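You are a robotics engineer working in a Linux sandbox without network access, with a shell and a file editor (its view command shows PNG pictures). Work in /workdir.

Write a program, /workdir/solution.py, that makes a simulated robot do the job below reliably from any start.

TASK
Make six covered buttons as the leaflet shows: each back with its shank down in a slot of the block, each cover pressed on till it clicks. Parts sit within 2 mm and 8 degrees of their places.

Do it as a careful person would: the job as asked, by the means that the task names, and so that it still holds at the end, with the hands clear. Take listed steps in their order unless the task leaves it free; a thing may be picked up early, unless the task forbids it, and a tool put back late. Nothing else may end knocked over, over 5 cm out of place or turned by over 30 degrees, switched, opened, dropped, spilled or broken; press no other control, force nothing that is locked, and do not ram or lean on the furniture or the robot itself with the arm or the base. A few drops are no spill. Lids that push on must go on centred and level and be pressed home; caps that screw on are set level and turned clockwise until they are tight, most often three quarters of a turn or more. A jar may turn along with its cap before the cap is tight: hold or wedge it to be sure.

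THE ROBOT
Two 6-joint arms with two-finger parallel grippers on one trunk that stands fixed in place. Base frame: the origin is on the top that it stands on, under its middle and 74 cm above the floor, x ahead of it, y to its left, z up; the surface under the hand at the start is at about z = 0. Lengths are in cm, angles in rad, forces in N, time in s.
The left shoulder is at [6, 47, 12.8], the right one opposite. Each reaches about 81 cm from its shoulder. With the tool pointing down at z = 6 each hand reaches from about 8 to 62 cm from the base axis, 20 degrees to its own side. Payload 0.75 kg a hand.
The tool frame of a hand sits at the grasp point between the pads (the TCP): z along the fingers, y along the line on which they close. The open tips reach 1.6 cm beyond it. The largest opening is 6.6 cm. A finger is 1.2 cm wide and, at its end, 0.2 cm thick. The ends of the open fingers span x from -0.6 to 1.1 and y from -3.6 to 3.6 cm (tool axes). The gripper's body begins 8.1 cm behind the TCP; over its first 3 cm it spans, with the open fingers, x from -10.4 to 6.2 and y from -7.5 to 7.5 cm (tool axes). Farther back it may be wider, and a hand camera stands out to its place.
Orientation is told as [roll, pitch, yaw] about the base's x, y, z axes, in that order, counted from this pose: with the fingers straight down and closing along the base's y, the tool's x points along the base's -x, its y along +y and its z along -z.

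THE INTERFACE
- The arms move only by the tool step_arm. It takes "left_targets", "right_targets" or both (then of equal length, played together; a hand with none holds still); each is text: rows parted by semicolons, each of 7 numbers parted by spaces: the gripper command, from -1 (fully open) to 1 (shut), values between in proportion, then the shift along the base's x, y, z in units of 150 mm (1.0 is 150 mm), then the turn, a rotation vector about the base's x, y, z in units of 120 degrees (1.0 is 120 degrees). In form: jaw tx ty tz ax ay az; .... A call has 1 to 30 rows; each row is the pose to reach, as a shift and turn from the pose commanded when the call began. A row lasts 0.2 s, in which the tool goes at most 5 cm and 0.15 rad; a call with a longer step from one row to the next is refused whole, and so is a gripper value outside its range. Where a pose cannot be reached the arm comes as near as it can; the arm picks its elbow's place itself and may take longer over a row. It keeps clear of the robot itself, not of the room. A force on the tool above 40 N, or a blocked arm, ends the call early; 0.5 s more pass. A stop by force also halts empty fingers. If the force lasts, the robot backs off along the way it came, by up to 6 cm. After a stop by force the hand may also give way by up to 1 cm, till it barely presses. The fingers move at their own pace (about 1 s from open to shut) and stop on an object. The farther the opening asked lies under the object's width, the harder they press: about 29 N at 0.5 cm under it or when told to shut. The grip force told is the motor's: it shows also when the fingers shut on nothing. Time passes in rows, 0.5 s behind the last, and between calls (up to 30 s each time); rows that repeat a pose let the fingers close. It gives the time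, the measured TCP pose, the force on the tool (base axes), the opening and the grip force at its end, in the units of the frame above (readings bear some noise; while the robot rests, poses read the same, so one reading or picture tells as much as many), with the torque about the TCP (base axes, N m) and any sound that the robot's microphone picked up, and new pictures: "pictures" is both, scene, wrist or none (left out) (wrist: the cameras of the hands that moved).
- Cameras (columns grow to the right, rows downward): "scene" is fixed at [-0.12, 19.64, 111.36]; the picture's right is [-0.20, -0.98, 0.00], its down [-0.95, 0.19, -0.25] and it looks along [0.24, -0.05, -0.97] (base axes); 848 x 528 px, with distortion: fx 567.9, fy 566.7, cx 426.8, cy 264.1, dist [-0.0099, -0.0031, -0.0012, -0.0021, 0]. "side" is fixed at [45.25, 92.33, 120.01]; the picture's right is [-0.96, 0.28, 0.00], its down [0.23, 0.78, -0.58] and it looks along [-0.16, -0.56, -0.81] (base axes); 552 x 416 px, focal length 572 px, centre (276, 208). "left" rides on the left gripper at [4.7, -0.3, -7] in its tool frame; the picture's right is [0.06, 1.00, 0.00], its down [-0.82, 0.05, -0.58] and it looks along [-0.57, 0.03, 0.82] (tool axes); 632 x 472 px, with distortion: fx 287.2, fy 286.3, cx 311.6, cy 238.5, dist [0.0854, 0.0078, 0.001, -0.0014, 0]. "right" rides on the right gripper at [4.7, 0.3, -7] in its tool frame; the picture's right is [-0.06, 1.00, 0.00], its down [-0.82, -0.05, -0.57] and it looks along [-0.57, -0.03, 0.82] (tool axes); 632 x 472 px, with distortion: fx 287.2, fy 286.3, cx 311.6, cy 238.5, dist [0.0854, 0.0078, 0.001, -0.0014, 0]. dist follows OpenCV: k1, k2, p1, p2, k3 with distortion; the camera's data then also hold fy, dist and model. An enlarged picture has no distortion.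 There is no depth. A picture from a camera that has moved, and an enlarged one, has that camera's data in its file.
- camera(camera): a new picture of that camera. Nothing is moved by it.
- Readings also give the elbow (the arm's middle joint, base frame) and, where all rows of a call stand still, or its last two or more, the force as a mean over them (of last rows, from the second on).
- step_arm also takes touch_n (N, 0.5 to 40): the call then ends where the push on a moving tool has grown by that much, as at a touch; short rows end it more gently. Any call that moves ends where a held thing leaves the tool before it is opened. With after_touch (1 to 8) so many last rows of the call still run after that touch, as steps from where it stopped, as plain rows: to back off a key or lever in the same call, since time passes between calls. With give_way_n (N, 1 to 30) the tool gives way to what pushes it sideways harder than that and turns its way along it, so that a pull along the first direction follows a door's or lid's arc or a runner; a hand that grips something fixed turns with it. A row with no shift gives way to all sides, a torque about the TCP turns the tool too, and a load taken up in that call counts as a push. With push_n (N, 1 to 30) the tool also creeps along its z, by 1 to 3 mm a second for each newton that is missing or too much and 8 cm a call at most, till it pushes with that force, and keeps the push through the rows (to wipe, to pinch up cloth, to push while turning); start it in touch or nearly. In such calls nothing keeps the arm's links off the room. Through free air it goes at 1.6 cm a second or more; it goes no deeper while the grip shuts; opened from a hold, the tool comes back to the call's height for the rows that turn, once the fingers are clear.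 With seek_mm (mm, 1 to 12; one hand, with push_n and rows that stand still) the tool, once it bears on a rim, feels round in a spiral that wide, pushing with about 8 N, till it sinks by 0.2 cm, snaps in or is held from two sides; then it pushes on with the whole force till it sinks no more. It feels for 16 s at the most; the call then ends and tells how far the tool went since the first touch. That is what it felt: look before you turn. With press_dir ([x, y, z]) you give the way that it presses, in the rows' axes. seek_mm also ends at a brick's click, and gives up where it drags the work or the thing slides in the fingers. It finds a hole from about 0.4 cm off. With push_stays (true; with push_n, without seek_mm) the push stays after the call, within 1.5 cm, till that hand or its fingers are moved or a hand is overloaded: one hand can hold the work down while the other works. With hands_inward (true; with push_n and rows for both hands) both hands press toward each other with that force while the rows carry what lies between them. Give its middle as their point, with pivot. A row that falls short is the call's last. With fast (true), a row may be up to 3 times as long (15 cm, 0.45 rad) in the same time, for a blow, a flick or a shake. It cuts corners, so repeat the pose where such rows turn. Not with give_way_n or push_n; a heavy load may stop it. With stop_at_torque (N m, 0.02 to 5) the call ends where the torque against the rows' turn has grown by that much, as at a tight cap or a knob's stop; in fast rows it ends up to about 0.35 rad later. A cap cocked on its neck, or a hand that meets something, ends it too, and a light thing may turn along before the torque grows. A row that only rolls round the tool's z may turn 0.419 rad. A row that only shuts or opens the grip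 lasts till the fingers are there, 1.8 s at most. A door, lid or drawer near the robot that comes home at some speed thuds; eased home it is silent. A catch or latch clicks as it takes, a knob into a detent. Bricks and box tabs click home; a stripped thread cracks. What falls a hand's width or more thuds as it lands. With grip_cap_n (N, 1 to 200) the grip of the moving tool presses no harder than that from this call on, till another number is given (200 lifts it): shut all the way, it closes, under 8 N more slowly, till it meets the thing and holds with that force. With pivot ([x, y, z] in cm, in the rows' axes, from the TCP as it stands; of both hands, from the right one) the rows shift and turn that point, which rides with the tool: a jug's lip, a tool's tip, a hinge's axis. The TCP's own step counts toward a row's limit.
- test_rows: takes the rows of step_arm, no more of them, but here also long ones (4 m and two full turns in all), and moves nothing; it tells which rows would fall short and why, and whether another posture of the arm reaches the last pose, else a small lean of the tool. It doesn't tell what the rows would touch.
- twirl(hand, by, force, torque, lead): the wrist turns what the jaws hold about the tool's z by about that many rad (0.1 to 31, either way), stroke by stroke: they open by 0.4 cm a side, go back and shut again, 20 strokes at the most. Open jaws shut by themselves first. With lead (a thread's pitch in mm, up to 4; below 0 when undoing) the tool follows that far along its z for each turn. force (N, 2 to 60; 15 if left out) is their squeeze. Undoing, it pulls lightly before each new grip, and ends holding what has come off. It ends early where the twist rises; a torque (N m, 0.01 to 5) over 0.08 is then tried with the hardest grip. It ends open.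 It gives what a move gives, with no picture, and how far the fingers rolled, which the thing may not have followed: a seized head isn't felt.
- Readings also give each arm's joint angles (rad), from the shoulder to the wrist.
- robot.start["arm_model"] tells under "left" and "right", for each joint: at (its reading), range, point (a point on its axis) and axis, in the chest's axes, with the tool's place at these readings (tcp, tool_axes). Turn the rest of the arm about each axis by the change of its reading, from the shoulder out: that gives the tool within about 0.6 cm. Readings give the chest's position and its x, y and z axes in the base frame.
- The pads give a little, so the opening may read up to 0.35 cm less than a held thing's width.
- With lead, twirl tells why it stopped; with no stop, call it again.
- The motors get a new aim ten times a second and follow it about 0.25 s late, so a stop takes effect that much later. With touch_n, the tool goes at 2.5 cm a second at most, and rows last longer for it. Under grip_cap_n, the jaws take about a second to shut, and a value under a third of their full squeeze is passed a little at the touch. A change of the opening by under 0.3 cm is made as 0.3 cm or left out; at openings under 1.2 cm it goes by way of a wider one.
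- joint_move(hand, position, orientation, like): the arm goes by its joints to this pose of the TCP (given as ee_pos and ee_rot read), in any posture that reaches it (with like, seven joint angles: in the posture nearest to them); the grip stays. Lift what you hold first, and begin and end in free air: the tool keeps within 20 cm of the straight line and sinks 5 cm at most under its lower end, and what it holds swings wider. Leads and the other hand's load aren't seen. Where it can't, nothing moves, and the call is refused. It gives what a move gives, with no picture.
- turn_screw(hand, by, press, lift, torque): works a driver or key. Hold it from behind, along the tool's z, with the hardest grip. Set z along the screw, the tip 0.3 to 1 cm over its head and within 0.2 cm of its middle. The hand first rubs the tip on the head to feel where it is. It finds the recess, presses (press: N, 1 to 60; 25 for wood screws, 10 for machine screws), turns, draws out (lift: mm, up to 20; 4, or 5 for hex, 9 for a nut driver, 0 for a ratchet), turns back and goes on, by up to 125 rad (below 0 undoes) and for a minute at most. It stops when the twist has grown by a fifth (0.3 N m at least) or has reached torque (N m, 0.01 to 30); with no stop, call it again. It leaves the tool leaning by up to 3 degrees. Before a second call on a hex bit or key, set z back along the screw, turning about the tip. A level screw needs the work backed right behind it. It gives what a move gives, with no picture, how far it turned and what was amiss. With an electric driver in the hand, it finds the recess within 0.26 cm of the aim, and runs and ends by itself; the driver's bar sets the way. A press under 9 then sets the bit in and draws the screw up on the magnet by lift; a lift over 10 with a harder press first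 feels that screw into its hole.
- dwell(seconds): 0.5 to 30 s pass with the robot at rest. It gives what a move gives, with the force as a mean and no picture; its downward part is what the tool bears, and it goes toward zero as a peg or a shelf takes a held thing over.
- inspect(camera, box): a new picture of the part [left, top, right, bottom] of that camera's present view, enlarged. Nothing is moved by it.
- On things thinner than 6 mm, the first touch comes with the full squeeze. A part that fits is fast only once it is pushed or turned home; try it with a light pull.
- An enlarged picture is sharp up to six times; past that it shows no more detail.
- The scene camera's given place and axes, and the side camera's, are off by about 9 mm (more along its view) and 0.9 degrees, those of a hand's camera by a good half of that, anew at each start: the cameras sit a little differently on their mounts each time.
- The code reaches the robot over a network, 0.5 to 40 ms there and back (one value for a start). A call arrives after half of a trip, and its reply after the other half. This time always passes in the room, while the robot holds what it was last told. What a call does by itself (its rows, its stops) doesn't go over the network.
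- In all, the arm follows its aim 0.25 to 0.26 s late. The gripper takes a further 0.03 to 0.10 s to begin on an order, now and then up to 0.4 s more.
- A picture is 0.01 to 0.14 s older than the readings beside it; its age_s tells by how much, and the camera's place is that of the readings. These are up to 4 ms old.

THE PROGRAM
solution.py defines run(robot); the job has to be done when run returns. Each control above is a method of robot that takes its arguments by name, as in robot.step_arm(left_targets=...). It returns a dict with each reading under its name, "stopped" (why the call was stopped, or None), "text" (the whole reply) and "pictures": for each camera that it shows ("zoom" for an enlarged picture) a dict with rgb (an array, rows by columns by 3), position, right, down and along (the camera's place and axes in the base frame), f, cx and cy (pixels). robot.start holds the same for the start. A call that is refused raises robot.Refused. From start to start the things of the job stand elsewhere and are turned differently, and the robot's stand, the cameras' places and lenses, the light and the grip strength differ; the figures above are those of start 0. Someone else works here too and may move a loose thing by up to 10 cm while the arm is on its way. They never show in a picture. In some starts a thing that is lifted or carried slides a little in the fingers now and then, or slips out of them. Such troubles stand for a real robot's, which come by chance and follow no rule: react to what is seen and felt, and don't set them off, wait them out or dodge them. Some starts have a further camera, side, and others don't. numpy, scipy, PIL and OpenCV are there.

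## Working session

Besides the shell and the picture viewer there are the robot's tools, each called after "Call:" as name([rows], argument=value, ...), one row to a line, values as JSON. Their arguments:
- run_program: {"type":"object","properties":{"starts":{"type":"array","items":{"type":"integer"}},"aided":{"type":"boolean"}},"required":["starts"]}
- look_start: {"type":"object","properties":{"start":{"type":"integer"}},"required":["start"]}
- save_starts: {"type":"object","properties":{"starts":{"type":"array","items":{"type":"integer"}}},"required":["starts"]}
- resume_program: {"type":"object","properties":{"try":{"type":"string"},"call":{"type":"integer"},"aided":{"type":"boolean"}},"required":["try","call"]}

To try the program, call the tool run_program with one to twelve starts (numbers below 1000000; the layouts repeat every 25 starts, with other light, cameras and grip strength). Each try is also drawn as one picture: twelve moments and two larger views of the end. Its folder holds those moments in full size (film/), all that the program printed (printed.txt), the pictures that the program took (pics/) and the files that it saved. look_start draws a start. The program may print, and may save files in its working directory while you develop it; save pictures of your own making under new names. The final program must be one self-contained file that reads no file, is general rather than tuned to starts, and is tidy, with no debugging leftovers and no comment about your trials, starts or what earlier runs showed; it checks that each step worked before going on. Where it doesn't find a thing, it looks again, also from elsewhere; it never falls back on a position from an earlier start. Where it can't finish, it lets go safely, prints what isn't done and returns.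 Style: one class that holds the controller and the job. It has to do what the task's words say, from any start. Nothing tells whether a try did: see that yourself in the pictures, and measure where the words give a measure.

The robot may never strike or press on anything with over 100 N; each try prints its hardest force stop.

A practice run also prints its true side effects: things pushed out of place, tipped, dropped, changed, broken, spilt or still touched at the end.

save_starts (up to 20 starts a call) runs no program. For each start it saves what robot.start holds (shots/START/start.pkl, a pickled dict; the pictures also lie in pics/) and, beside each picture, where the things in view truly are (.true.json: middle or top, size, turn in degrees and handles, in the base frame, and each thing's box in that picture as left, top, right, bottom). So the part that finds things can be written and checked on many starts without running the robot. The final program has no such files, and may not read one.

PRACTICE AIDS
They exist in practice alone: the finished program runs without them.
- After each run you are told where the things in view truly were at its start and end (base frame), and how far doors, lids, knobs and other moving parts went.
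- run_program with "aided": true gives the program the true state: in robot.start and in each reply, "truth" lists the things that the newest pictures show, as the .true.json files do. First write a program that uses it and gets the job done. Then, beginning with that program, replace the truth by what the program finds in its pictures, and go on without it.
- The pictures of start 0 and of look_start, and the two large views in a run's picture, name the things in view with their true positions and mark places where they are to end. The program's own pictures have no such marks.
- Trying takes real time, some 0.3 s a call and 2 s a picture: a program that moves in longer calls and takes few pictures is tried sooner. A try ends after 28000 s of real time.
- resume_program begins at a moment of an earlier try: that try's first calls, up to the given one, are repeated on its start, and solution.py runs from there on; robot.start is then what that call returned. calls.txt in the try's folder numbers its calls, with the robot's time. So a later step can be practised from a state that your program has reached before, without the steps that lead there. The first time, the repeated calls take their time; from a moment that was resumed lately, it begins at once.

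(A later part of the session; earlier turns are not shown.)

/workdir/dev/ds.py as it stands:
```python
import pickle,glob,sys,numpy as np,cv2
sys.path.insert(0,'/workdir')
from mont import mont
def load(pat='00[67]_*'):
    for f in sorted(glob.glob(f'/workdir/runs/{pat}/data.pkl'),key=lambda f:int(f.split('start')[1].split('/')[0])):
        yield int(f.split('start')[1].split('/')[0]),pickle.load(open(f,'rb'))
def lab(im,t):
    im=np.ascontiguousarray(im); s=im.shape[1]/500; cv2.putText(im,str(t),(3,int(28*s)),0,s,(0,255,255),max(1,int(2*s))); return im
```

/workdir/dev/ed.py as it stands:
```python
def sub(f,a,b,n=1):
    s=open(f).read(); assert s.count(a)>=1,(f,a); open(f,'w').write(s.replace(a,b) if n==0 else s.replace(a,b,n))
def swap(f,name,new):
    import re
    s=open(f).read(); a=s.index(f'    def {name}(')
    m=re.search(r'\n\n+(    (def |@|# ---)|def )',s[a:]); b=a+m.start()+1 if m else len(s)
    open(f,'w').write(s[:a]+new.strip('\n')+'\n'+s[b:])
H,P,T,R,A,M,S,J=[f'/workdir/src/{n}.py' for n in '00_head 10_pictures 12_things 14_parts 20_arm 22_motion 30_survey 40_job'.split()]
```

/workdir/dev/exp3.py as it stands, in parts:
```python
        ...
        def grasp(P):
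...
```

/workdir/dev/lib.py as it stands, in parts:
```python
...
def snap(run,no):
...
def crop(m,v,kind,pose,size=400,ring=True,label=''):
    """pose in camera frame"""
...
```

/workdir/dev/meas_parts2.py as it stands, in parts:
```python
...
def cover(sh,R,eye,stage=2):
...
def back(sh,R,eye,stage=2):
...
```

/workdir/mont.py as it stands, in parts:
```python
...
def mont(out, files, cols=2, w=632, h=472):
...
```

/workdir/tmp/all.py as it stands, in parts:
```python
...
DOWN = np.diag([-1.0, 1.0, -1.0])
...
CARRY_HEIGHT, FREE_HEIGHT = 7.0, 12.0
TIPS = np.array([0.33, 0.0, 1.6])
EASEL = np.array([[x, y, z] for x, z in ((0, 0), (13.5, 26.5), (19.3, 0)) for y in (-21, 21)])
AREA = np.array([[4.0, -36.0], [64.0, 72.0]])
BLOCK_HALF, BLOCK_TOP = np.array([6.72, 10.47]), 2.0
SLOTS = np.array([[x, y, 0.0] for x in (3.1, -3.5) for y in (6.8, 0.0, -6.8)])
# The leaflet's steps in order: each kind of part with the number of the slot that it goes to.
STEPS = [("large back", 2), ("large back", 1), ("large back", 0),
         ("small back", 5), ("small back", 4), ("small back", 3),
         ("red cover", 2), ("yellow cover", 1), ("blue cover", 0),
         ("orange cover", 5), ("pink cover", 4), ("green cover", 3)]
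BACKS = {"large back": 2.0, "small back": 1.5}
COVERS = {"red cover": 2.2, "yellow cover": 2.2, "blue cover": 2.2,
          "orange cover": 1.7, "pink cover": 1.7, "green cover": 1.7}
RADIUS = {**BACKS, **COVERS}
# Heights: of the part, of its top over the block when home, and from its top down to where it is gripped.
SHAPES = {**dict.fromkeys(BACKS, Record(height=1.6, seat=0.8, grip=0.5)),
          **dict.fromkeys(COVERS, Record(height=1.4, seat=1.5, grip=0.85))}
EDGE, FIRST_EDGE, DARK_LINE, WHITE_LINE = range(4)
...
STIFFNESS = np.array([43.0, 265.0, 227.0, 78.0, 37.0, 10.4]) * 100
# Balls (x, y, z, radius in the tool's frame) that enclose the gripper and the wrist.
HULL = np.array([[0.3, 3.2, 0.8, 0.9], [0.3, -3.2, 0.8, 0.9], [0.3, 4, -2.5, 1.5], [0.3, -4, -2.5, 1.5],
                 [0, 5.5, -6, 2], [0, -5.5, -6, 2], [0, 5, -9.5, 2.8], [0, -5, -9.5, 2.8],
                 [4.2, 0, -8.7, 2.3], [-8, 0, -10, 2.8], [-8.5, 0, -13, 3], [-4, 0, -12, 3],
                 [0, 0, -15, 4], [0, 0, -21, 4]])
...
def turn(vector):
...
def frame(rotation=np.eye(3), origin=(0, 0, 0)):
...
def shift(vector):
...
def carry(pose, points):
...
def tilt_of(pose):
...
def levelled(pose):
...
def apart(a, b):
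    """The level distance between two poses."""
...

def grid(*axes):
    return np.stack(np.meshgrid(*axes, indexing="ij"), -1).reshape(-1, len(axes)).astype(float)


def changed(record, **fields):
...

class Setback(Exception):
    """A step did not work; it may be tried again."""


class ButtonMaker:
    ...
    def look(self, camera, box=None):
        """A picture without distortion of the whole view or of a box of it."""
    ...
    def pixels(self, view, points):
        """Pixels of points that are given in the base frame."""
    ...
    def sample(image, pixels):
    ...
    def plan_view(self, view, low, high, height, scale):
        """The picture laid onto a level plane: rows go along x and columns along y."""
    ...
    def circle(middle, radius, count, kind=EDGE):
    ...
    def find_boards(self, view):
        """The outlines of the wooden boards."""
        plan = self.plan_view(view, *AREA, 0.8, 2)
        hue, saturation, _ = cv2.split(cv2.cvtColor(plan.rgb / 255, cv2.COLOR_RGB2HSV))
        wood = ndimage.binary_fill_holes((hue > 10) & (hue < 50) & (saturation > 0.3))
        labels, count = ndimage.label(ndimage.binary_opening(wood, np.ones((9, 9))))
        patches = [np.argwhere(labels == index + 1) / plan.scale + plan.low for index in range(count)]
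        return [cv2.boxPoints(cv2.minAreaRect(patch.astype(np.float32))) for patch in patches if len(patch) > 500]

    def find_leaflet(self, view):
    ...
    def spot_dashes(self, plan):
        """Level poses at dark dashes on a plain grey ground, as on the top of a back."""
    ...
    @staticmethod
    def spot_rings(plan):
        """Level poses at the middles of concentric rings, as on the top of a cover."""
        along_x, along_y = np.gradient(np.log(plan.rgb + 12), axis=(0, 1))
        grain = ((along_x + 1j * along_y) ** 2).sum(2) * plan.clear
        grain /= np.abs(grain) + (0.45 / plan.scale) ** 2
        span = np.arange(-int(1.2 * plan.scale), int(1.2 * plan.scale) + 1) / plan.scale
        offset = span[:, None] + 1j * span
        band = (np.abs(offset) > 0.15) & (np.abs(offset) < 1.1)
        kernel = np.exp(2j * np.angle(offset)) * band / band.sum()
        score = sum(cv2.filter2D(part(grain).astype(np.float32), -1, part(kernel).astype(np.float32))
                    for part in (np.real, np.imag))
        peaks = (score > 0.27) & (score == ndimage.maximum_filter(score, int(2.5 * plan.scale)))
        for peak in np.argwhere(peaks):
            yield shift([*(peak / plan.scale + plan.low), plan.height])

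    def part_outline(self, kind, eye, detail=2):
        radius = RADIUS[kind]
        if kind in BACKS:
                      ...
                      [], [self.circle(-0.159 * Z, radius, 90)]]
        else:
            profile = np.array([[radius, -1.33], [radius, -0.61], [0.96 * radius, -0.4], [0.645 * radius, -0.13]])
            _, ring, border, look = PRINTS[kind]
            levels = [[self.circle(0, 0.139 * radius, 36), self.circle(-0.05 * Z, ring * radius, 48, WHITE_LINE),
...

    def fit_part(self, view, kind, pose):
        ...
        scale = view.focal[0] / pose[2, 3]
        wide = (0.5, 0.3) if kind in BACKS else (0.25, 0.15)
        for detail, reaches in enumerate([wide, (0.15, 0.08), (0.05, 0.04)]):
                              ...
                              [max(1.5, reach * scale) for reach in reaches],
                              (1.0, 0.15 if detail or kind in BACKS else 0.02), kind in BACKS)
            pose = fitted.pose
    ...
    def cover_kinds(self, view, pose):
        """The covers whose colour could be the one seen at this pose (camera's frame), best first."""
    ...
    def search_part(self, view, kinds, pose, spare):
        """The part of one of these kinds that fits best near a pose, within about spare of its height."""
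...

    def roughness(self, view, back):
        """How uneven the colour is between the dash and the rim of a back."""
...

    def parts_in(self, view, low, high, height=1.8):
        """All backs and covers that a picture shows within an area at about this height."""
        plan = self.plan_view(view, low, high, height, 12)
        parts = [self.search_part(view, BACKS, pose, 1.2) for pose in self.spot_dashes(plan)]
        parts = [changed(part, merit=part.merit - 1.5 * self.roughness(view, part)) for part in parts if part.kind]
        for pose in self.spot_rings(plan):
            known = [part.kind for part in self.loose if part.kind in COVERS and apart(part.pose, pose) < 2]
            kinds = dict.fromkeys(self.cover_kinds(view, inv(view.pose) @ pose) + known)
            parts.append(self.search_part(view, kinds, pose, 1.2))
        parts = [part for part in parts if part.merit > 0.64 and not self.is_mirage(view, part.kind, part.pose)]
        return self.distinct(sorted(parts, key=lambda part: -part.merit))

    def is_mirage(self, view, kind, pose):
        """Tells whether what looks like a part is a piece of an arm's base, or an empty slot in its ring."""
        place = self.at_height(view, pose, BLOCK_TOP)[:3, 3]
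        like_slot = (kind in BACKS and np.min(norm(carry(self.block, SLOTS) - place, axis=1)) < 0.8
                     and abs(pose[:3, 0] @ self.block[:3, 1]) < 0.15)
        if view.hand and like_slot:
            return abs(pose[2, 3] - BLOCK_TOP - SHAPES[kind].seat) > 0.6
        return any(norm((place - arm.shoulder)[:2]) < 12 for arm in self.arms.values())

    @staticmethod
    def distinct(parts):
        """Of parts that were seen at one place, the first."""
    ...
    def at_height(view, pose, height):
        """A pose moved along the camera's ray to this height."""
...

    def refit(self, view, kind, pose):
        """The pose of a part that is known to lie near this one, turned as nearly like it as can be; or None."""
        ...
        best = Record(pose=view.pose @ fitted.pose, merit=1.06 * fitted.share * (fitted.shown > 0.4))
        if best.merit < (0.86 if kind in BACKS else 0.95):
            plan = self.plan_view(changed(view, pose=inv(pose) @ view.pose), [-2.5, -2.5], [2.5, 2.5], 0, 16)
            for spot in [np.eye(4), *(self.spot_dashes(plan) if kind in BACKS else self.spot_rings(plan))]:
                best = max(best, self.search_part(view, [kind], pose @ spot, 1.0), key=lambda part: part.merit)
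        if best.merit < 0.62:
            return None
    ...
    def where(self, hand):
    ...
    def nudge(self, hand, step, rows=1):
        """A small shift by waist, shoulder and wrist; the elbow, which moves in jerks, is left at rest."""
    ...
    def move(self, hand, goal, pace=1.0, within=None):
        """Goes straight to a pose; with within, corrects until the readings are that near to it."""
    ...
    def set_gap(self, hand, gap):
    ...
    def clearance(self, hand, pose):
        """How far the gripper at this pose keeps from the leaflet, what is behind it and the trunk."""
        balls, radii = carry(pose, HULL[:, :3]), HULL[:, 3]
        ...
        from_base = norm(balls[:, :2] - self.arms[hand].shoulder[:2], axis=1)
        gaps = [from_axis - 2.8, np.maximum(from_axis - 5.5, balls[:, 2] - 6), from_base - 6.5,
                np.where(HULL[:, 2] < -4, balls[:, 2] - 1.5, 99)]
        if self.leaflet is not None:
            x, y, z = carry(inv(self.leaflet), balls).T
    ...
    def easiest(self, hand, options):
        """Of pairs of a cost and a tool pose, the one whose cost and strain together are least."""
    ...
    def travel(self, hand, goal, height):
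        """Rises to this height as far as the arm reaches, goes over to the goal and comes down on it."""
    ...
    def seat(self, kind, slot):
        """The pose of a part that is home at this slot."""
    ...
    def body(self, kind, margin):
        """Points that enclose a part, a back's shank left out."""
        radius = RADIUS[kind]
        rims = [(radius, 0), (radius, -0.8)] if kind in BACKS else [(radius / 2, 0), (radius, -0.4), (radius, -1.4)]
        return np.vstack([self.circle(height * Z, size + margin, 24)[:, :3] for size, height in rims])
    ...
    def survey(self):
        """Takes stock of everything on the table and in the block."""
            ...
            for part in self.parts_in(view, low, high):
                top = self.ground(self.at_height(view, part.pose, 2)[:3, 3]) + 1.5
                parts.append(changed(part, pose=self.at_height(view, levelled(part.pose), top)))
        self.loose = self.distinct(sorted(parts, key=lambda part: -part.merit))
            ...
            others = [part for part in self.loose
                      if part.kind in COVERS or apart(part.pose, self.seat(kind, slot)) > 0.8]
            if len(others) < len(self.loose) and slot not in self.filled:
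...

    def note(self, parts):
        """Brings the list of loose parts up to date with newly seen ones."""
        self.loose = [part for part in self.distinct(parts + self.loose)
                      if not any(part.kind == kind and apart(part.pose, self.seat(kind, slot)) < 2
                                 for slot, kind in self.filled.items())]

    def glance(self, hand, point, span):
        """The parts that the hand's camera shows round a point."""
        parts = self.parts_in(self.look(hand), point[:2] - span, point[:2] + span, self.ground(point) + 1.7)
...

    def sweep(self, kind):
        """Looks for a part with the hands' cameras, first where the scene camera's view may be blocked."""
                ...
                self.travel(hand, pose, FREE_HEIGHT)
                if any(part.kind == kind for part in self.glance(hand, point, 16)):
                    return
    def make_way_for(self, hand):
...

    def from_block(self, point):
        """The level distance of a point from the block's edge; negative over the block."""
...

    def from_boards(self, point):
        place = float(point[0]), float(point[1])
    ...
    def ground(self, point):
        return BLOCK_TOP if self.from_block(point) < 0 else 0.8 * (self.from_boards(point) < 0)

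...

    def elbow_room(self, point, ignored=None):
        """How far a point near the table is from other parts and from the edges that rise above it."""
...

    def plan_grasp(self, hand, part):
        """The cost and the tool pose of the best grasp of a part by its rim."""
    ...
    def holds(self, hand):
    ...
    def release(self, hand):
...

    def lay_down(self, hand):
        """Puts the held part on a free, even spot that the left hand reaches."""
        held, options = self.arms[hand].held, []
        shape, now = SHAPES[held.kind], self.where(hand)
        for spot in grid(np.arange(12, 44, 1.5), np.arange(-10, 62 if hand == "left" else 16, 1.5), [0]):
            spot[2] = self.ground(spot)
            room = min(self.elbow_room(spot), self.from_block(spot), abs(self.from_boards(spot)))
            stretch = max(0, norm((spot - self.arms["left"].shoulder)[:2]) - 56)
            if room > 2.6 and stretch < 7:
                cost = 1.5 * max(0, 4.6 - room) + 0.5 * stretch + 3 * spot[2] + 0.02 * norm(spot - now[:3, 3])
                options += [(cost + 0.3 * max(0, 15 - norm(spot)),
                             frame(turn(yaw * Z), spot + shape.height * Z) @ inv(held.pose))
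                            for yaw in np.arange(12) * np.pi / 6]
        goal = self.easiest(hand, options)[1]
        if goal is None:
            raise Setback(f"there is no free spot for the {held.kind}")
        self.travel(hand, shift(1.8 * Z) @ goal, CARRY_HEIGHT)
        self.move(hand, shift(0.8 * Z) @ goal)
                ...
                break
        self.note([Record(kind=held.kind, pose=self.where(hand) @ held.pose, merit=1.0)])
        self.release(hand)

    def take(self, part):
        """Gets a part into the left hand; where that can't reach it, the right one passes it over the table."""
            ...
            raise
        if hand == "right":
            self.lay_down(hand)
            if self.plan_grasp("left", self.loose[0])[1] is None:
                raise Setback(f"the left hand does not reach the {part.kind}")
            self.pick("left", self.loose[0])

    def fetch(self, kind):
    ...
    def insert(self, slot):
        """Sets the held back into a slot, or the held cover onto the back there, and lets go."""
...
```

```bash
cd /workdir/dev && python - <<'E'
from ed import *
sub(H,'''RADIUS = {**BACKS, **COVERS}
''','''UPTURNED = {"upturned " + kind: radius for kind, radius in BACKS.items()}
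RADIUS = {**BACKS, **UPTURNED, **COVERS}
''')
sub(H,'''          **dict.fromkeys(COVERS, Record(''','''          **dict.fromkeys(UPTURNED, Record(height=0.8, seat=0.8, grip=0.2)),
          **dict.fromkeys(COVERS, Record(''')
sub(R,'''    def spot_rings(plan):
        """Level poses at the middles of concentric rings, as on the top of a cover."""''','''    def spot_rings(plan, inner=0.15, outer=1.1):
        """Level poses at the middles of concentric rings between these radii, as on the top of a cover."""''')
sub(R,'''np.arange(-int(1.2 * plan.scale), int(1.2 * plan.scale) + 1)''','''np.arange(-int(outer * plan.scale), int(outer * plan.scale) + 1)''')
sub(R,'''(np.abs(offset) > 0.15) & (np.abs(offset) < 1.1)''','''(np.abs(offset) > inner) & (np.abs(offset) < outer)''')
sub(R,'''        else:
            profile = np.array''','''        elif kind in UPTURNED:
            levels = [[self.circle(0, radius - 0.02, 120)]]
        else:
            profile = np.array''')
sub(R,'''(0.5, 0.3) if kind in BACKS else (0.25, 0.15)''','''(0.25, 0.15) if kind in COVERS else (0.5, 0.3)''')
sub(R,'''0.15 if detail or kind in BACKS else 0.02''','''0.15 if detail or kind in BACKS else 0.02''')
E
cat > t4.py <<'E'
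from lib import *
import lib
out=pickle.load(open('../tmp/flips.pkl','rb')); ims=[]
def feats(m,v,p):
    R=RADIUS[p.kind]
    col=lambda pts:m.sample(v.rgb,m.pixels(v,carry(p.pose,pts)))
    a,b,c=[col(m.circle(0,r,48)[:,:3]) for r in (R-.5,R-.28,R+.22)]
    med=np.median(b,0); L=med.mean()+30
    rough=np.percentile(np.abs(b-np.roll(a,1,0)).max(1),70)/L
    contrast=np.percentile(np.abs(b-c).max(1),30)/L
    mid=col(grid(*[np.arange(-.6,.61,.1)]*2,[0])).mean(1)/med.mean()
    return np.array([np.ptp(med)/med.max(),rough,contrast,np.percentile(mid,12),mid.std()])
P=[];N=[]
for r,no,kind,c,tilt,hand,dist,t in out:
    m,v=snap(r,no)
    if v.focal[0]/dist<9: continue
    true=np.round((m.block[:3,3]-[3.7,4,2])/5)*5+[3.7,4,2]; c=c+m.block[:3,3]-true
    sp=8 if hand else 20
    if m.sample(v.clear,m.pixels(v,m.circle(c,RADIUS[kind],24)[:,:3])).mean()<.9: continue
    plan=m.plan_view(v,c[:2]-sp,c[:2]+sp,m.ground(c)+0.8 if hand else 1,12); got=0
    for R in (1.5,2):
      for pose in m.spot_rings(plan,.86*R,1.1*R):
        p=m.search_part(v,[k for k in UPTURNED if RADIUS[k]==R],pose,1.2)
        if p.merit<.6: continue
        ok=apart(p.pose,shift(c))<1.5 and R==RADIUS[kind]; f=feats(m,v,p)
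        if ok: got=1; P.append([p.merit,*f,p.pose[2,3]-c[2],np.degrees(tilt_of(p.pose))-180+tilt])
        elif f[0]<.4 and f[1]<.15: N.append([p.merit,*f]); ims.append((-f[3],crop(m,v,p.kind,inv(v.pose)@p.pose,160,False,f'{p.merit:.2f} {f[2]:.2f} {f[3]:.2f}')))
    if not got: print('miss',r,no,hand,dist,tilt)
print(len(P)); print(np.percentile(P,[0,5,50,95,100],axis=0)); print(len(N)); print(np.percentile(N,[0,5,50,95,100],axis=0))
sys.path.insert(0,'..'); from mont import mont
mont('../tmp/m.png',[i for _,i in sorted(ims,key=lambda x:x[0])][:60:2],10,160,160)
E
python t4.py
```

```text
miss 018_start593220 36 None 118 180
miss 018_start593220 40 None 118 180
miss 018_start593220 42 None 118 180
miss 018_start593220 43 None 118 180
70
[[  0.653   0.004   0.007   0.114   0.365   0.056  -1.427 -20.927]
 [  0.904   0.017   0.011   0.23    0.495   0.065  -1.117   0.29 ]
 [  0.972   0.129   0.03    0.399   0.684   0.133   0.057   2.408]
 [  0.986   0.206   0.058   0.556   0.836   0.196   4.238   8.169]
 [  0.99    0.224   0.095   0.655   0.879   0.442   6.166   9.164]]
164
[[0.601 0.001 0.006 0.    0.    0.003]
 [0.607 0.063 0.007 0.008 0.175 0.004]
 [0.876 0.119 0.046 0.221 0.485 0.218]
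 [0.983 0.231 0.133 0.42  1.013 0.367]
 [0.995 0.368 0.146 0.625 1.093 1.695]]
```

View /workdir/tmp/m.png

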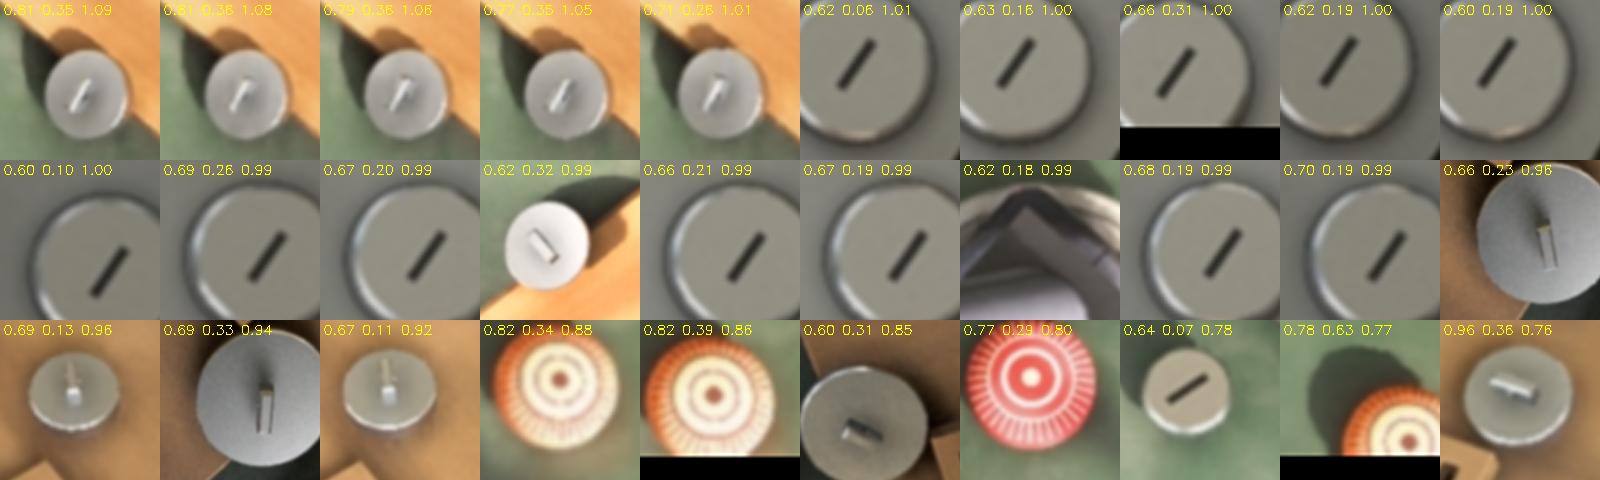

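```bash
cd /workdir/dev && python - <<'E'
from ed import *
# ---------------- head
sub(H,'''TIPS = np.array([0.33, 0.0, 1.6])
''','''TIPS = np.array([0.33, 0.0, 1.6])
PADS = TIPS - 0.3 * Z
PITCHES = (0, -0.15, 0.15, -0.3, 0.3, -0.45, 0.45, -0.6, 0.6)
''')
sub(H,'''# The leaflet's steps''','''BOARD_HALF, BOARD_TOP = np.array([8.0, 11.0]), 0.8
POSTS = np.array([[x, y, 0.8] for x in (4, -4) for y in (7.2, 0, -7.2)])
# The leaflet's steps''')
sub(H,'''# Balls (x, y''','''# Points on the edges of the end of a shut finger, in the tool's frame.
FINGER = TIPS + [[x * (0.51 + 0.21 * up), y * (0.15 + 0.28 * up), -up] for x, y, up in product((-1, 1), (0, 1), range(4))]
# Balls (x, y''')
sub(H,'''def grid(*axes):''','''def outside(pose, half, points):
    """The level distance of points from the edge of a slab of this half size; negative over the slab."""
    return np.max(np.abs(carry(inv(pose), points)[..., :2]) - half, axis=-1)


def grid(*axes):''')
sub(H,'''class Setback(''','''def upright(kind):
    return kind.removeprefix("upturned ")


def merit_of(part):
    return part.merit


class Setback(''')
# ---------------- things
sub(T,'''        """The outlines of the wooden boards."""''','''        """The wooden boards from right to left; one that shows too small is enlarged to both sides."""''')
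sub(T,'''        patches = [np.argwhere(labels == index + 1) / plan.scale + plan.low for index in range(count)]
        return [cv2.boxPoints(cv2.minAreaRect(patch.astype(np.float32))) for patch in patches if len(patch) > 500]
''','''        boards = []
        for patch in (np.argwhere(labels == index + 1) / plan.scale + plan.low for index in range(count)):
            if len(patch) > 700:
                middle, size, angle = cv2.minAreaRect(patch.astype(np.float32))
                half = np.sort(size) / 2
                boards.append(Record(pose=frame(turn(np.radians(angle + 90 * (size[0] > size[1])) * Z), [*middle, BOARD_TOP]),
                                     half=half + 2 * np.clip(BOARD_HALF - half, 0, 1.2)))
        return sorted(boards, key=lambda board: board.pose[1, 3])
''')
# ---------------- parts
swap(R,'roughness','''    def flaws(self, view, back):
        """How far a back's face is from being plain and grey with, on its top, a dark dash."""
        def colours(points):
            return self.sample(view.rgb, self.pixels(view, carry(back.pose, points))) + 1

        points = grid(*[np.arange(-2, 2, 0.1)] * 2, [0])
        middle = [0.4, 1.05] if back.kind in BACKS else [0.8, 0.8]
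        plain = (norm(points, axis=1) < RADIUS[back.kind] - 0.35) & (np.abs(points[:, :2]) > middle).any(1)
        face = colours(points[plain] + 0.07 * np.array([[X], [-X], [Y], [-Y]]))
        roughness = np.percentile(np.ptp(face, axis=0).max(1) / (face.mean((0, 2)) + 30), 75)
        shade = np.median(face, (0, 1))
        if back.kind in UPTURNED:
            return 1.5 * roughness + 2 * max(0, np.ptp(shade) / shade.max() - 0.3)
        dash = np.percentile(colours(grid([0], np.linspace(-0.65, 0.65, 9), [0])).mean(1), 80)
        return 1.5 * roughness + 0.7 * max(0, dash / shade.mean() - 0.6)
''')
swap(R,'parts_in','''    def parts_in(self, view, low, high, height=1.8):
        """All backs and covers that a picture shows within an area at about this height."""
        plan = self.plan_view(view, low, high, height, 12)
        found = [self.search_part(view, BACKS, pose, 1.2) for pose in self.spot_dashes(plan)]
        for pose in self.spot_rings(plan):
            known = [part.kind for part in self.loose if part.kind in COVERS and apart(part.pose, pose) < 2]
            kinds = dict.fromkeys(self.cover_kinds(view, inv(view.pose) @ pose) + known)
            found.append(self.search_part(view, kinds, pose, 1.2))
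        parts = self.credible(view, found)
        taken = [self.at_height(view, part.pose, height - 0.8) for part in parts]
        plan = self.plan_view(view, low, high, height - 0.8, 12)
        found = [self.search_part(view, [kind], pose, 1.2) for kind, radius in UPTURNED.items()
                 for pose in self.spot_rings(plan, 0.86 * radius, 1.1 * radius)
                 if all(apart(pose, other) > 2 for other in taken)]
        return self.distinct(parts + self.credible(view, found))

    def credible(self, view, parts):
        """Of fitted parts, those that bear a closer look, the best first."""
        parts = [part if part.kind in COVERS else changed(part, merit=part.merit - self.flaws(view, part))
                 for part in parts if part.kind and not self.is_mirage(view, part.kind, part.pose)]
        return sorted((part for part in parts if part.merit > 0.64), key=merit_of, reverse=True)
''')
sub(R,'''        like_slot = (kind in BACKS and np.min(norm(carry(self.block, SLOTS) - place, axis=1)) < 0.8
                     and abs(pose[:3, 0] @ self.block[:3, 1]) < 0.15)
        if view.hand and like_slot:
            return abs(pose[2, 3] - BLOCK_TOP - SHAPES[kind].seat) > 0.6
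''','''        like_slot = kind in UPTURNED or kind in BACKS and abs(pose[:3, 0] @ self.block[:3, 1]) < 0.15
        if like_slot and np.min(norm(carry(self.block, SLOTS) - place, axis=1)) < 0.8:
            return abs(pose[2, 3] - BLOCK_TOP - SHAPES[kind].seat) > 0.6 if view.hand else kind in UPTURNED
''')
sub(R,'''    def refit(self''','''    def search_near(self, view, kind, pose):
        """The part of this kind that fits best within about 2 cm of a pose, in that pose's plane."""
        plan = self.plan_view(changed(view, pose=inv(pose) @ view.pose), [-2.5, -2.5], [2.5, 2.5], 0, 16)
        spots = [np.eye(4), *(self.spot_dashes(plan) if kind in BACKS else self.spot_rings(plan))]
        return max((self.search_part(view, [kind], pose @ spot, 1.0) for spot in spots), key=merit_of)

    def refit(self''')
sub(R,'''            plan = self.plan_view(changed(view, pose=inv(pose) @ view.pose), [-2.5, -2.5], [2.5, 2.5], 0, 16)
            for spot in [np.eye(4), *(self.spot_dashes(plan) if kind in BACKS else self.spot_rings(plan))]:
                best = max(best, self.search_part(view, [kind], pose @ spot, 1.0), key=lambda part: part.merit)
''','''            best = max(best, self.search_near(view, kind, pose), key=merit_of)
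''')
sub(R,'(0.86 if kind in BACKS else 0.95)','(0.95 if kind in COVERS else 0.86)')
# ---------------- motion
sub(M,'''        """How far the gripper at this pose keeps from the leaflet, what is behind it and the trunk."""''','''        """How far the gripper keeps from the trunk, the leaflet and what is behind it, and its body from the table."""''')
sub(M,'''        gaps = [from_axis - 2.8, np.maximum(from_axis - 5.5, balls[:, 2] - 6), from_base - 6.5,
                np.where(HULL[:, 2] < -4, balls[:, 2] - 1.5, 99)]
''','''        bodies = balls + np.outer(HULL[:, 2] > -4, 99 * Z)
        gaps = [from_axis - 2.8, np.maximum(from_axis - 5.5, balls[:, 2] - 6), from_base - 6.5, bodies[:, 2] - 1.2]
        if np.min(bodies[:, 2] - radii) < 4:
            gaps.append(self.elbow_room(bodies - np.outer(radii + 0.4, Z)))
''')
# ---------------- survey
sub(S,'''        rims = [(radius, 0), (radius, -0.8)] if kind in BACKS else [(radius / 2, 0), (radius, -0.4), (radius, -1.4)]''',
'''        rims = [(radius / 2, 0), (radius, -0.4), (radius, -1.4)] if kind in COVERS else [(radius, 0), (radius, -0.8)]''')
sub(S,'''[:3, 3]) + 1.5
''','''[:3, 3]) + min(1.5, SHAPES[part.kind].height)
''')
sub(S,'sorted(parts, key=lambda part: -part.merit)','sorted(parts, key=lambda part: (part.kind in UPTURNED, -part.merit))')
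sub(S,'''if part.kind in COVERS or apart(part.pose, self.seat''','''if part.kind not in BACKS or apart(part.pose, self.seat''')
swap(S,'note','''    def note(self, parts):
        """Brings the list of loose parts up to date; no back counts as upturned where none of its size is missing."""
        parts = [part for part in self.distinct(parts + self.loose)
                 if not any(upright(part.kind) == kind and apart(part.pose, self.seat(kind, slot)) < 2
                            for slot, kind in self.filled.items())]
        known = [part.kind for part in parts if part.merit > 0.75] + [kind for kind, slot in STEPS if slot in self.filled]
        self.loose = [part for part in parts if part.kind not in UPTURNED or known.count(upright(part.kind)) < 3]
''')
sub(S,'''    def sweep(self''','''    def recognise(self, hand, part):
        """Looks at a part that was seen before; it may turn out to lie the other way up or to lean steeply."""
        for seen in self.glance(hand, part.pose[:3, 3], 8):
            if upright(seen.kind) == upright(part.kind) and apart(seen.pose, part.pose) < 3:
                return seen
        view = self.look(hand)
        seen = max((self.search_near(view, part.kind, levelled(part.pose) @ frame(turn(0.6 * axis), 0.4 * Z))
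                    for axis in (X, Y, -X, -Y)), key=merit_of)
        if seen.merit < 0.75 or not self.credible(view, [seen]):
            raise Setback(f"the {part.kind} is not where it was seen")
        self.note([seen])
        return seen

    def sweep(self''')
sub(S,'if any(part.kind == kind for part in self.glance','if any(upright(part.kind) == kind for part in self.glance')
swap(S,'from_block','''    def from_block(self, points):
        return outside(self.block, BLOCK_HALF, points)
''')
swap(S,'from_boards','''    def from_boards(self, points):
        return np.min([outside(board.pose, board.half, points) for board in self.boards], axis=0, initial=99)
''')
sub(S,'else 0.8 * (self.from_boards','else BOARD_TOP * (self.from_boards')
# ---------------- job
swap(J,'elbow_room','''    def elbow_room(self, points, ignored=None):
        """How far points near the table are, on the level, from the parts, posts and edges that rise above them."""
        tops = [(part.pose[:3, 3], RADIUS[part.kind]) for part in self.loose if part is not ignored]
        tops += [(self.seat(kind, slot)[:3, 3], RADIUS[kind]) for slot, kind in self.filled.items()]
        tops += [(post - 0.6 * Z, 1.2) for board in self.boards[1:] for post in carry(board.pose, POSTS)]
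        heights = points[..., 2]
        gaps = [np.where(heights < top[2] + 0.8, norm((points - top)[..., :2], axis=-1) - radius, 99)
                for top, radius in tops]
        return np.min([*gaps, np.where(heights < BLOCK_TOP, self.from_block(points), 99),
                       np.where(heights < BOARD_TOP, self.from_boards(points), 99)], axis=0)
''')
swap(J,'plan_grasp','''    def plan_grasp(self, hand, part, pitches=PITCHES):
        """The cost and the tool pose of the best grasp of a part by its rim, the hand pitched by one of these."""
        shape, now = SHAPES[part.kind], self.where(hand)
        ground = self.ground(part.pose[:3, 3])
        foot = carry(part.pose, [*self.body(part.kind, 0), -shape.height * Z])[:, 2].min()
        fingers = np.vstack([(FINGER + (RADIUS[part.kind] + 0.75) * Y) * [1, side, 1] for side in (-1, 1)])
        failed = [pose for pose in self.failed_grasps if apart(pose, part.pose) < 4]
        options = []
        for angle in np.arange(24) * np.pi / 12:
            turned = part.pose @ frame(turn(angle * Z), -shape.grip * Z)
            across, closing = turned[:3, :2].T
            cost = 6 * abs(closing[2]) + 1.5 * abs(np.sin(angle)) * (part.kind in BACKS)
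            cost += sum(1.5 * max(0, -across @ pose[:3, 0]) + abs(closing @ pose[:3, 1]) for pose in failed)
            cost += 0.3 * (1 + across @ now[:3, 0]) * (apart(now, part.pose) < 6)
            leans = grid(pitches, [0, -0.1, 0.1, -np.arctan2(closing[2], turned[2, 2])])
            poses = [turned @ frame(turn(side * X) @ turn(pitch * Y) @ DOWN) @ shift(-PADS) for pitch, side in leans]
            points = np.array([carry(pose, fingers) for pose in poses])
            rooms = np.minimum(self.elbow_room(np.maximum(points, [-99, -99, ground]), part),
                               6 * (points[..., 2] - foot + 0.3)).min(1)
            for (pitch, side), room, pose in zip(np.abs(leans), np.maximum(rooms, -1), poses):
                cramped = 2 * max(0, 1.3 - room) + 12 * max(0, 0.3 - room)
                options.append((cost + 3 * pitch + 6 * pitch**2 + 8 * np.sqrt(side) + cramped, pose))
        return self.easiest(hand, options)
''')
swap(J,'pick','''    def descend(self, hand, grasp):
        """Brings the open fingers down to a grasp; tells whether they got there."""
        above = grasp @ shift(-1.3 * Z)
        self.move(hand, above, within=0.25)
        if (self.where(hand) - above)[2, 3] > 0.45:
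            return False
        self.move(hand, grasp)
        pushed = 0
        for _ in range(6):
            miss = (grasp - self.where(hand))[:3, 3]
            miss[2] *= not 0 < miss[2] < 0.22
            pushed -= min(miss[2], 0)
            if abs(miss @ grasp[:3, 1]) < 0.07 and norm(miss) < 0.14 or norm(miss) > 1 or pushed > 1.4:
                break
            self.nudge(hand, 0.8 * miss)
        return (self.where(hand) - grasp)[2, 3] < 0.35

    def pick(self, hand, part, pitches=PITCHES):
        """Looks at a part from close by, grips it by its rim and lifts it."""
        def settled(pose):
            return levelled(pose) if part.kind in UPTURNED and tilt_of(pose) < 0.25 else pose

        def planned():
            pose = self.plan_grasp(hand, part, pitches)[1]
            if pose is None:
                raise Setback(f"the {part.kind} is out of the {hand} hand's reach")
            return pose

        arm = self.arms[hand]
        self.make_way_for(hand)
        self.travel(hand, shift(4.5 * Z) @ planned(), FREE_HEIGHT)
        part = self.recognise(hand, part)
        part.pose = settled(part.pose)
        grasp, arm.gap = planned(), 2 * RADIUS[part.kind] + 1.5
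        self.travel(hand, grasp @ shift(-2 * Z), CARRY_HEIGHT)
        pose = self.refit(self.look(hand), part.kind, part.pose)
        if pose is None:
            raise Setback(f"the {part.kind} is gone from under the hand")
        if not self.descend(hand, settled(pose) @ inv(part.pose) @ grasp):
            raise Setback(f"the fingers do not get down beside the {part.kind}")
        arm.held = Record(kind=part.kind, pose=inv(self.where(hand)) @ settled(pose))
        self.set_gap(hand, 0)
        if not self.holds(hand):
            self.release(hand)
            raise Setback(f"the fingers did not close on the {part.kind}")
        self.loose = [other for other in self.loose if other is not part]
        self.move(hand, shift(1.6 * Z) @ self.where(hand), 0.5)
''')
sub(J,'''    def lay_down(self, hand):
        """Puts the held part on a free, even spot that the left hand reaches."""
        held, options = self.arms[hand].held, []
        shape, now = SHAPES[held.kind], self.where(hand)
        for spot in grid(np.arange(12, 44, 1.5), np.arange(-10, 62 if hand == "left" else 16, 1.5), [0]):
            spot[2] = self.ground(spot)
            room = min(self.elbow_room(spot), self.from_block(spot), abs(self.from_boards(spot)))
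            stretch = max(0, norm((spot - self.arms["left"].shoulder)[:2]) - 56)
            if room > 2.6 and stretch < 7:
                cost = 1.5 * max(0, 4.6 - room) + 0.5 * stretch + 3 * spot[2] + 0.02 * norm(spot - now[:3, 3])
                options += [(cost + 0.3 * max(0, 15 - norm(spot)),
                             frame(turn(yaw * Z), spot + shape.height * Z) @ inv(held.pose))
                            for yaw in np.arange(12) * np.pi / 6]
        goal = self.easiest(hand, options)[1]
        if goal is None:
            raise Setback(f"there is no free spot for the {held.kind}")
''','''    def free_place(self, hand, tool, near=None):
        """A free, even place that the left hand reaches, with room for the tool at this pose relative to it."""
        options = []
        near, pull = (self.where(hand), 0.02) if near is None else (near, 2.0)
        for spot in grid(np.arange(12, 44, 1.5), np.arange(-10, 62 if hand == "left" else 16, 1.5), [0]):
            spot[2] = self.ground(spot)
            room = min(self.elbow_room(spot), self.from_block(spot), abs(self.from_boards(spot)))
            stretch = max(0, norm((spot - self.arms["left"].shoulder)[:2]) - 56)
            if room > 2.6 and stretch < 7:
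                cost = 1.5 * max(0, 4.6 - room) + 0.5 * stretch + 3 * spot[2] + 0.3 * max(0, 15 - norm(spot))
                options += [(cost + pull * apart(shift(spot), near), frame(turn(yaw * Z), spot) @ tool)
                            for yaw in np.arange(12) * np.pi / 6]
        pose = self.easiest(hand, options)[1]
        if pose is None:
            raise Setback("there is no free place on the table")
        return pose @ inv(tool)

    def lay_down(self, hand, near=None):
        """Puts the held part down at a free place, lowering it till the arm is held up."""
        held = self.arms[hand].held
        tool = shift(SHAPES[held.kind].height * Z) @ inv(held.pose)
        goal = self.free_place(hand, tool, near) @ tool
''')
sub(J,'''        if hand == "right":
            self.lay_down(hand)
            if self.plan_grasp("left", self.loose[0])[1] is None:
                raise Setback(f"the left hand does not reach the {part.kind}")
            self.pick("left", self.loose[0])
''','''        askew = abs(self.arms[hand].held.pose[1, 2]) > 0.2
        if hand == "right" or askew:
            self.pick("left", self.lay_down(hand))

    def turn_over(self):
        """Regrips an upturned back with the hand leaning far one way, and lets it go leaning the other way."""
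        taking = frame(turn(0.66 * Y) @ DOWN, 0.6 * Z) @ shift(-PADS)
        tipping = frame(turn(-1.3 * Y) @ DOWN, [1.5, 0, 4.2]) @ shift(-PADS)
        self.pick("left", self.lay_down("left", self.free_place("left", taking)), [0.66])
        self.travel("left", self.free_place("left", tipping) @ tipping, FREE_HEIGHT)
        self.release("left")
''')
sub(J,'''        self.note([Record(kind=held.kind, pose=self.where(hand) @ held.pose, merit=1.0)])
        self.release(hand)
''','''        part = Record(kind=held.kind, pose=levelled(self.where(hand) @ held.pose), merit=1.0)
        self.note([part])
        self.release(hand)
        return part
''')
swap(J,'fetch','''    def choose(self, kind):
        """The most promising loose part of a kind, whichever way up."""
        def failures(part):
            return sum(apart(pose, part.pose) < 4 for pose in self.failed_grasps)

        def candidates():
            return [part for part in self.loose if upright(part.kind) == kind]

        if not any(failures(part) < (3 if part.merit > 0.78 else 1) for part in candidates()):
            self.sweep(kind)
        if not candidates():
            raise Setback(f"no {kind} is to be seen")
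        return min(candidates(), key=lambda part: (failures(part), part.merit < 0.72, apart(part.pose, self.block)))

    def fetch(self, kind):
        """Gets a part of this kind into the left hand, the right way up."""
        for _ in range(3):
            self.take(self.choose(kind))
            if self.arms["left"].held.kind == kind:
                return
            self.turn_over()
            self.survey()
        raise Setback(f"the {kind} does not turn over")
''')
E
cat > t5.py <<'E'
from lib import *
import lib,time
out=pickle.load(open('../tmp/flips.pkl','rb')); M_=[]
for r,no,kind,c,tilt,hand,dist,t in out:
    m,v=snap(r,no)
    if v.focal[0]/dist<9: continue
    true=np.round((m.block[:3,3]-[3.7,4,2])/5)*5+[3.7,4,2]; c=c+m.block[:3,3]-true
    sp=8 if hand else 20
    if m.sample(v.clear,m.pixels(v,m.circle(c,RADIUS[kind],24)[:,:3])).mean()<.9: continue
    P=m.parts_in(v,c[:2]-sp,c[:2]+sp,c[2]+0.9 if hand else 1.8)
    near=[p for p in P if apart(m.at_height(v,p.pose,c[2]),shift(c))<2.5]
    if near and near[0].kind=='upturned '+kind: M_.append(near[0].merit)
    else: print('miss',r,no,hand,dist,tilt,[(p.kind,round(p.merit,2)) for p in near])
    o=[(p.kind[9:14],np.round(p.pose[:3,3],1).tolist(),round(p.merit,2)) for p in P if p.kind in UPTURNED and not any(p is q for q in near)]
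    if o and '222' not in r: print('other',r,no,o)
print(len(M_),np.percentile(M_,[0,5,50]))
E
python t5.py
```

```text
other 017_start204 85 [('small', [29.7, 22.3, 2.8], np.float64(0.97))]
other 017_start209 67 [('small', [41.1, 53.2, 1.5], np.float64(0.92))]
miss 017_start222 101 left 22 180 [('large back', np.float64(0.65))]
miss 017_start222 156 None 150 180 [('large back', np.float64(0.65))]
miss 017_start222 168 left 22 180 [('large back', np.float64(0.65))]
miss 017_start222 185 left 22 180 [('large back', np.float64(0.65))]
69 [0.697 0.878 0.917]
```

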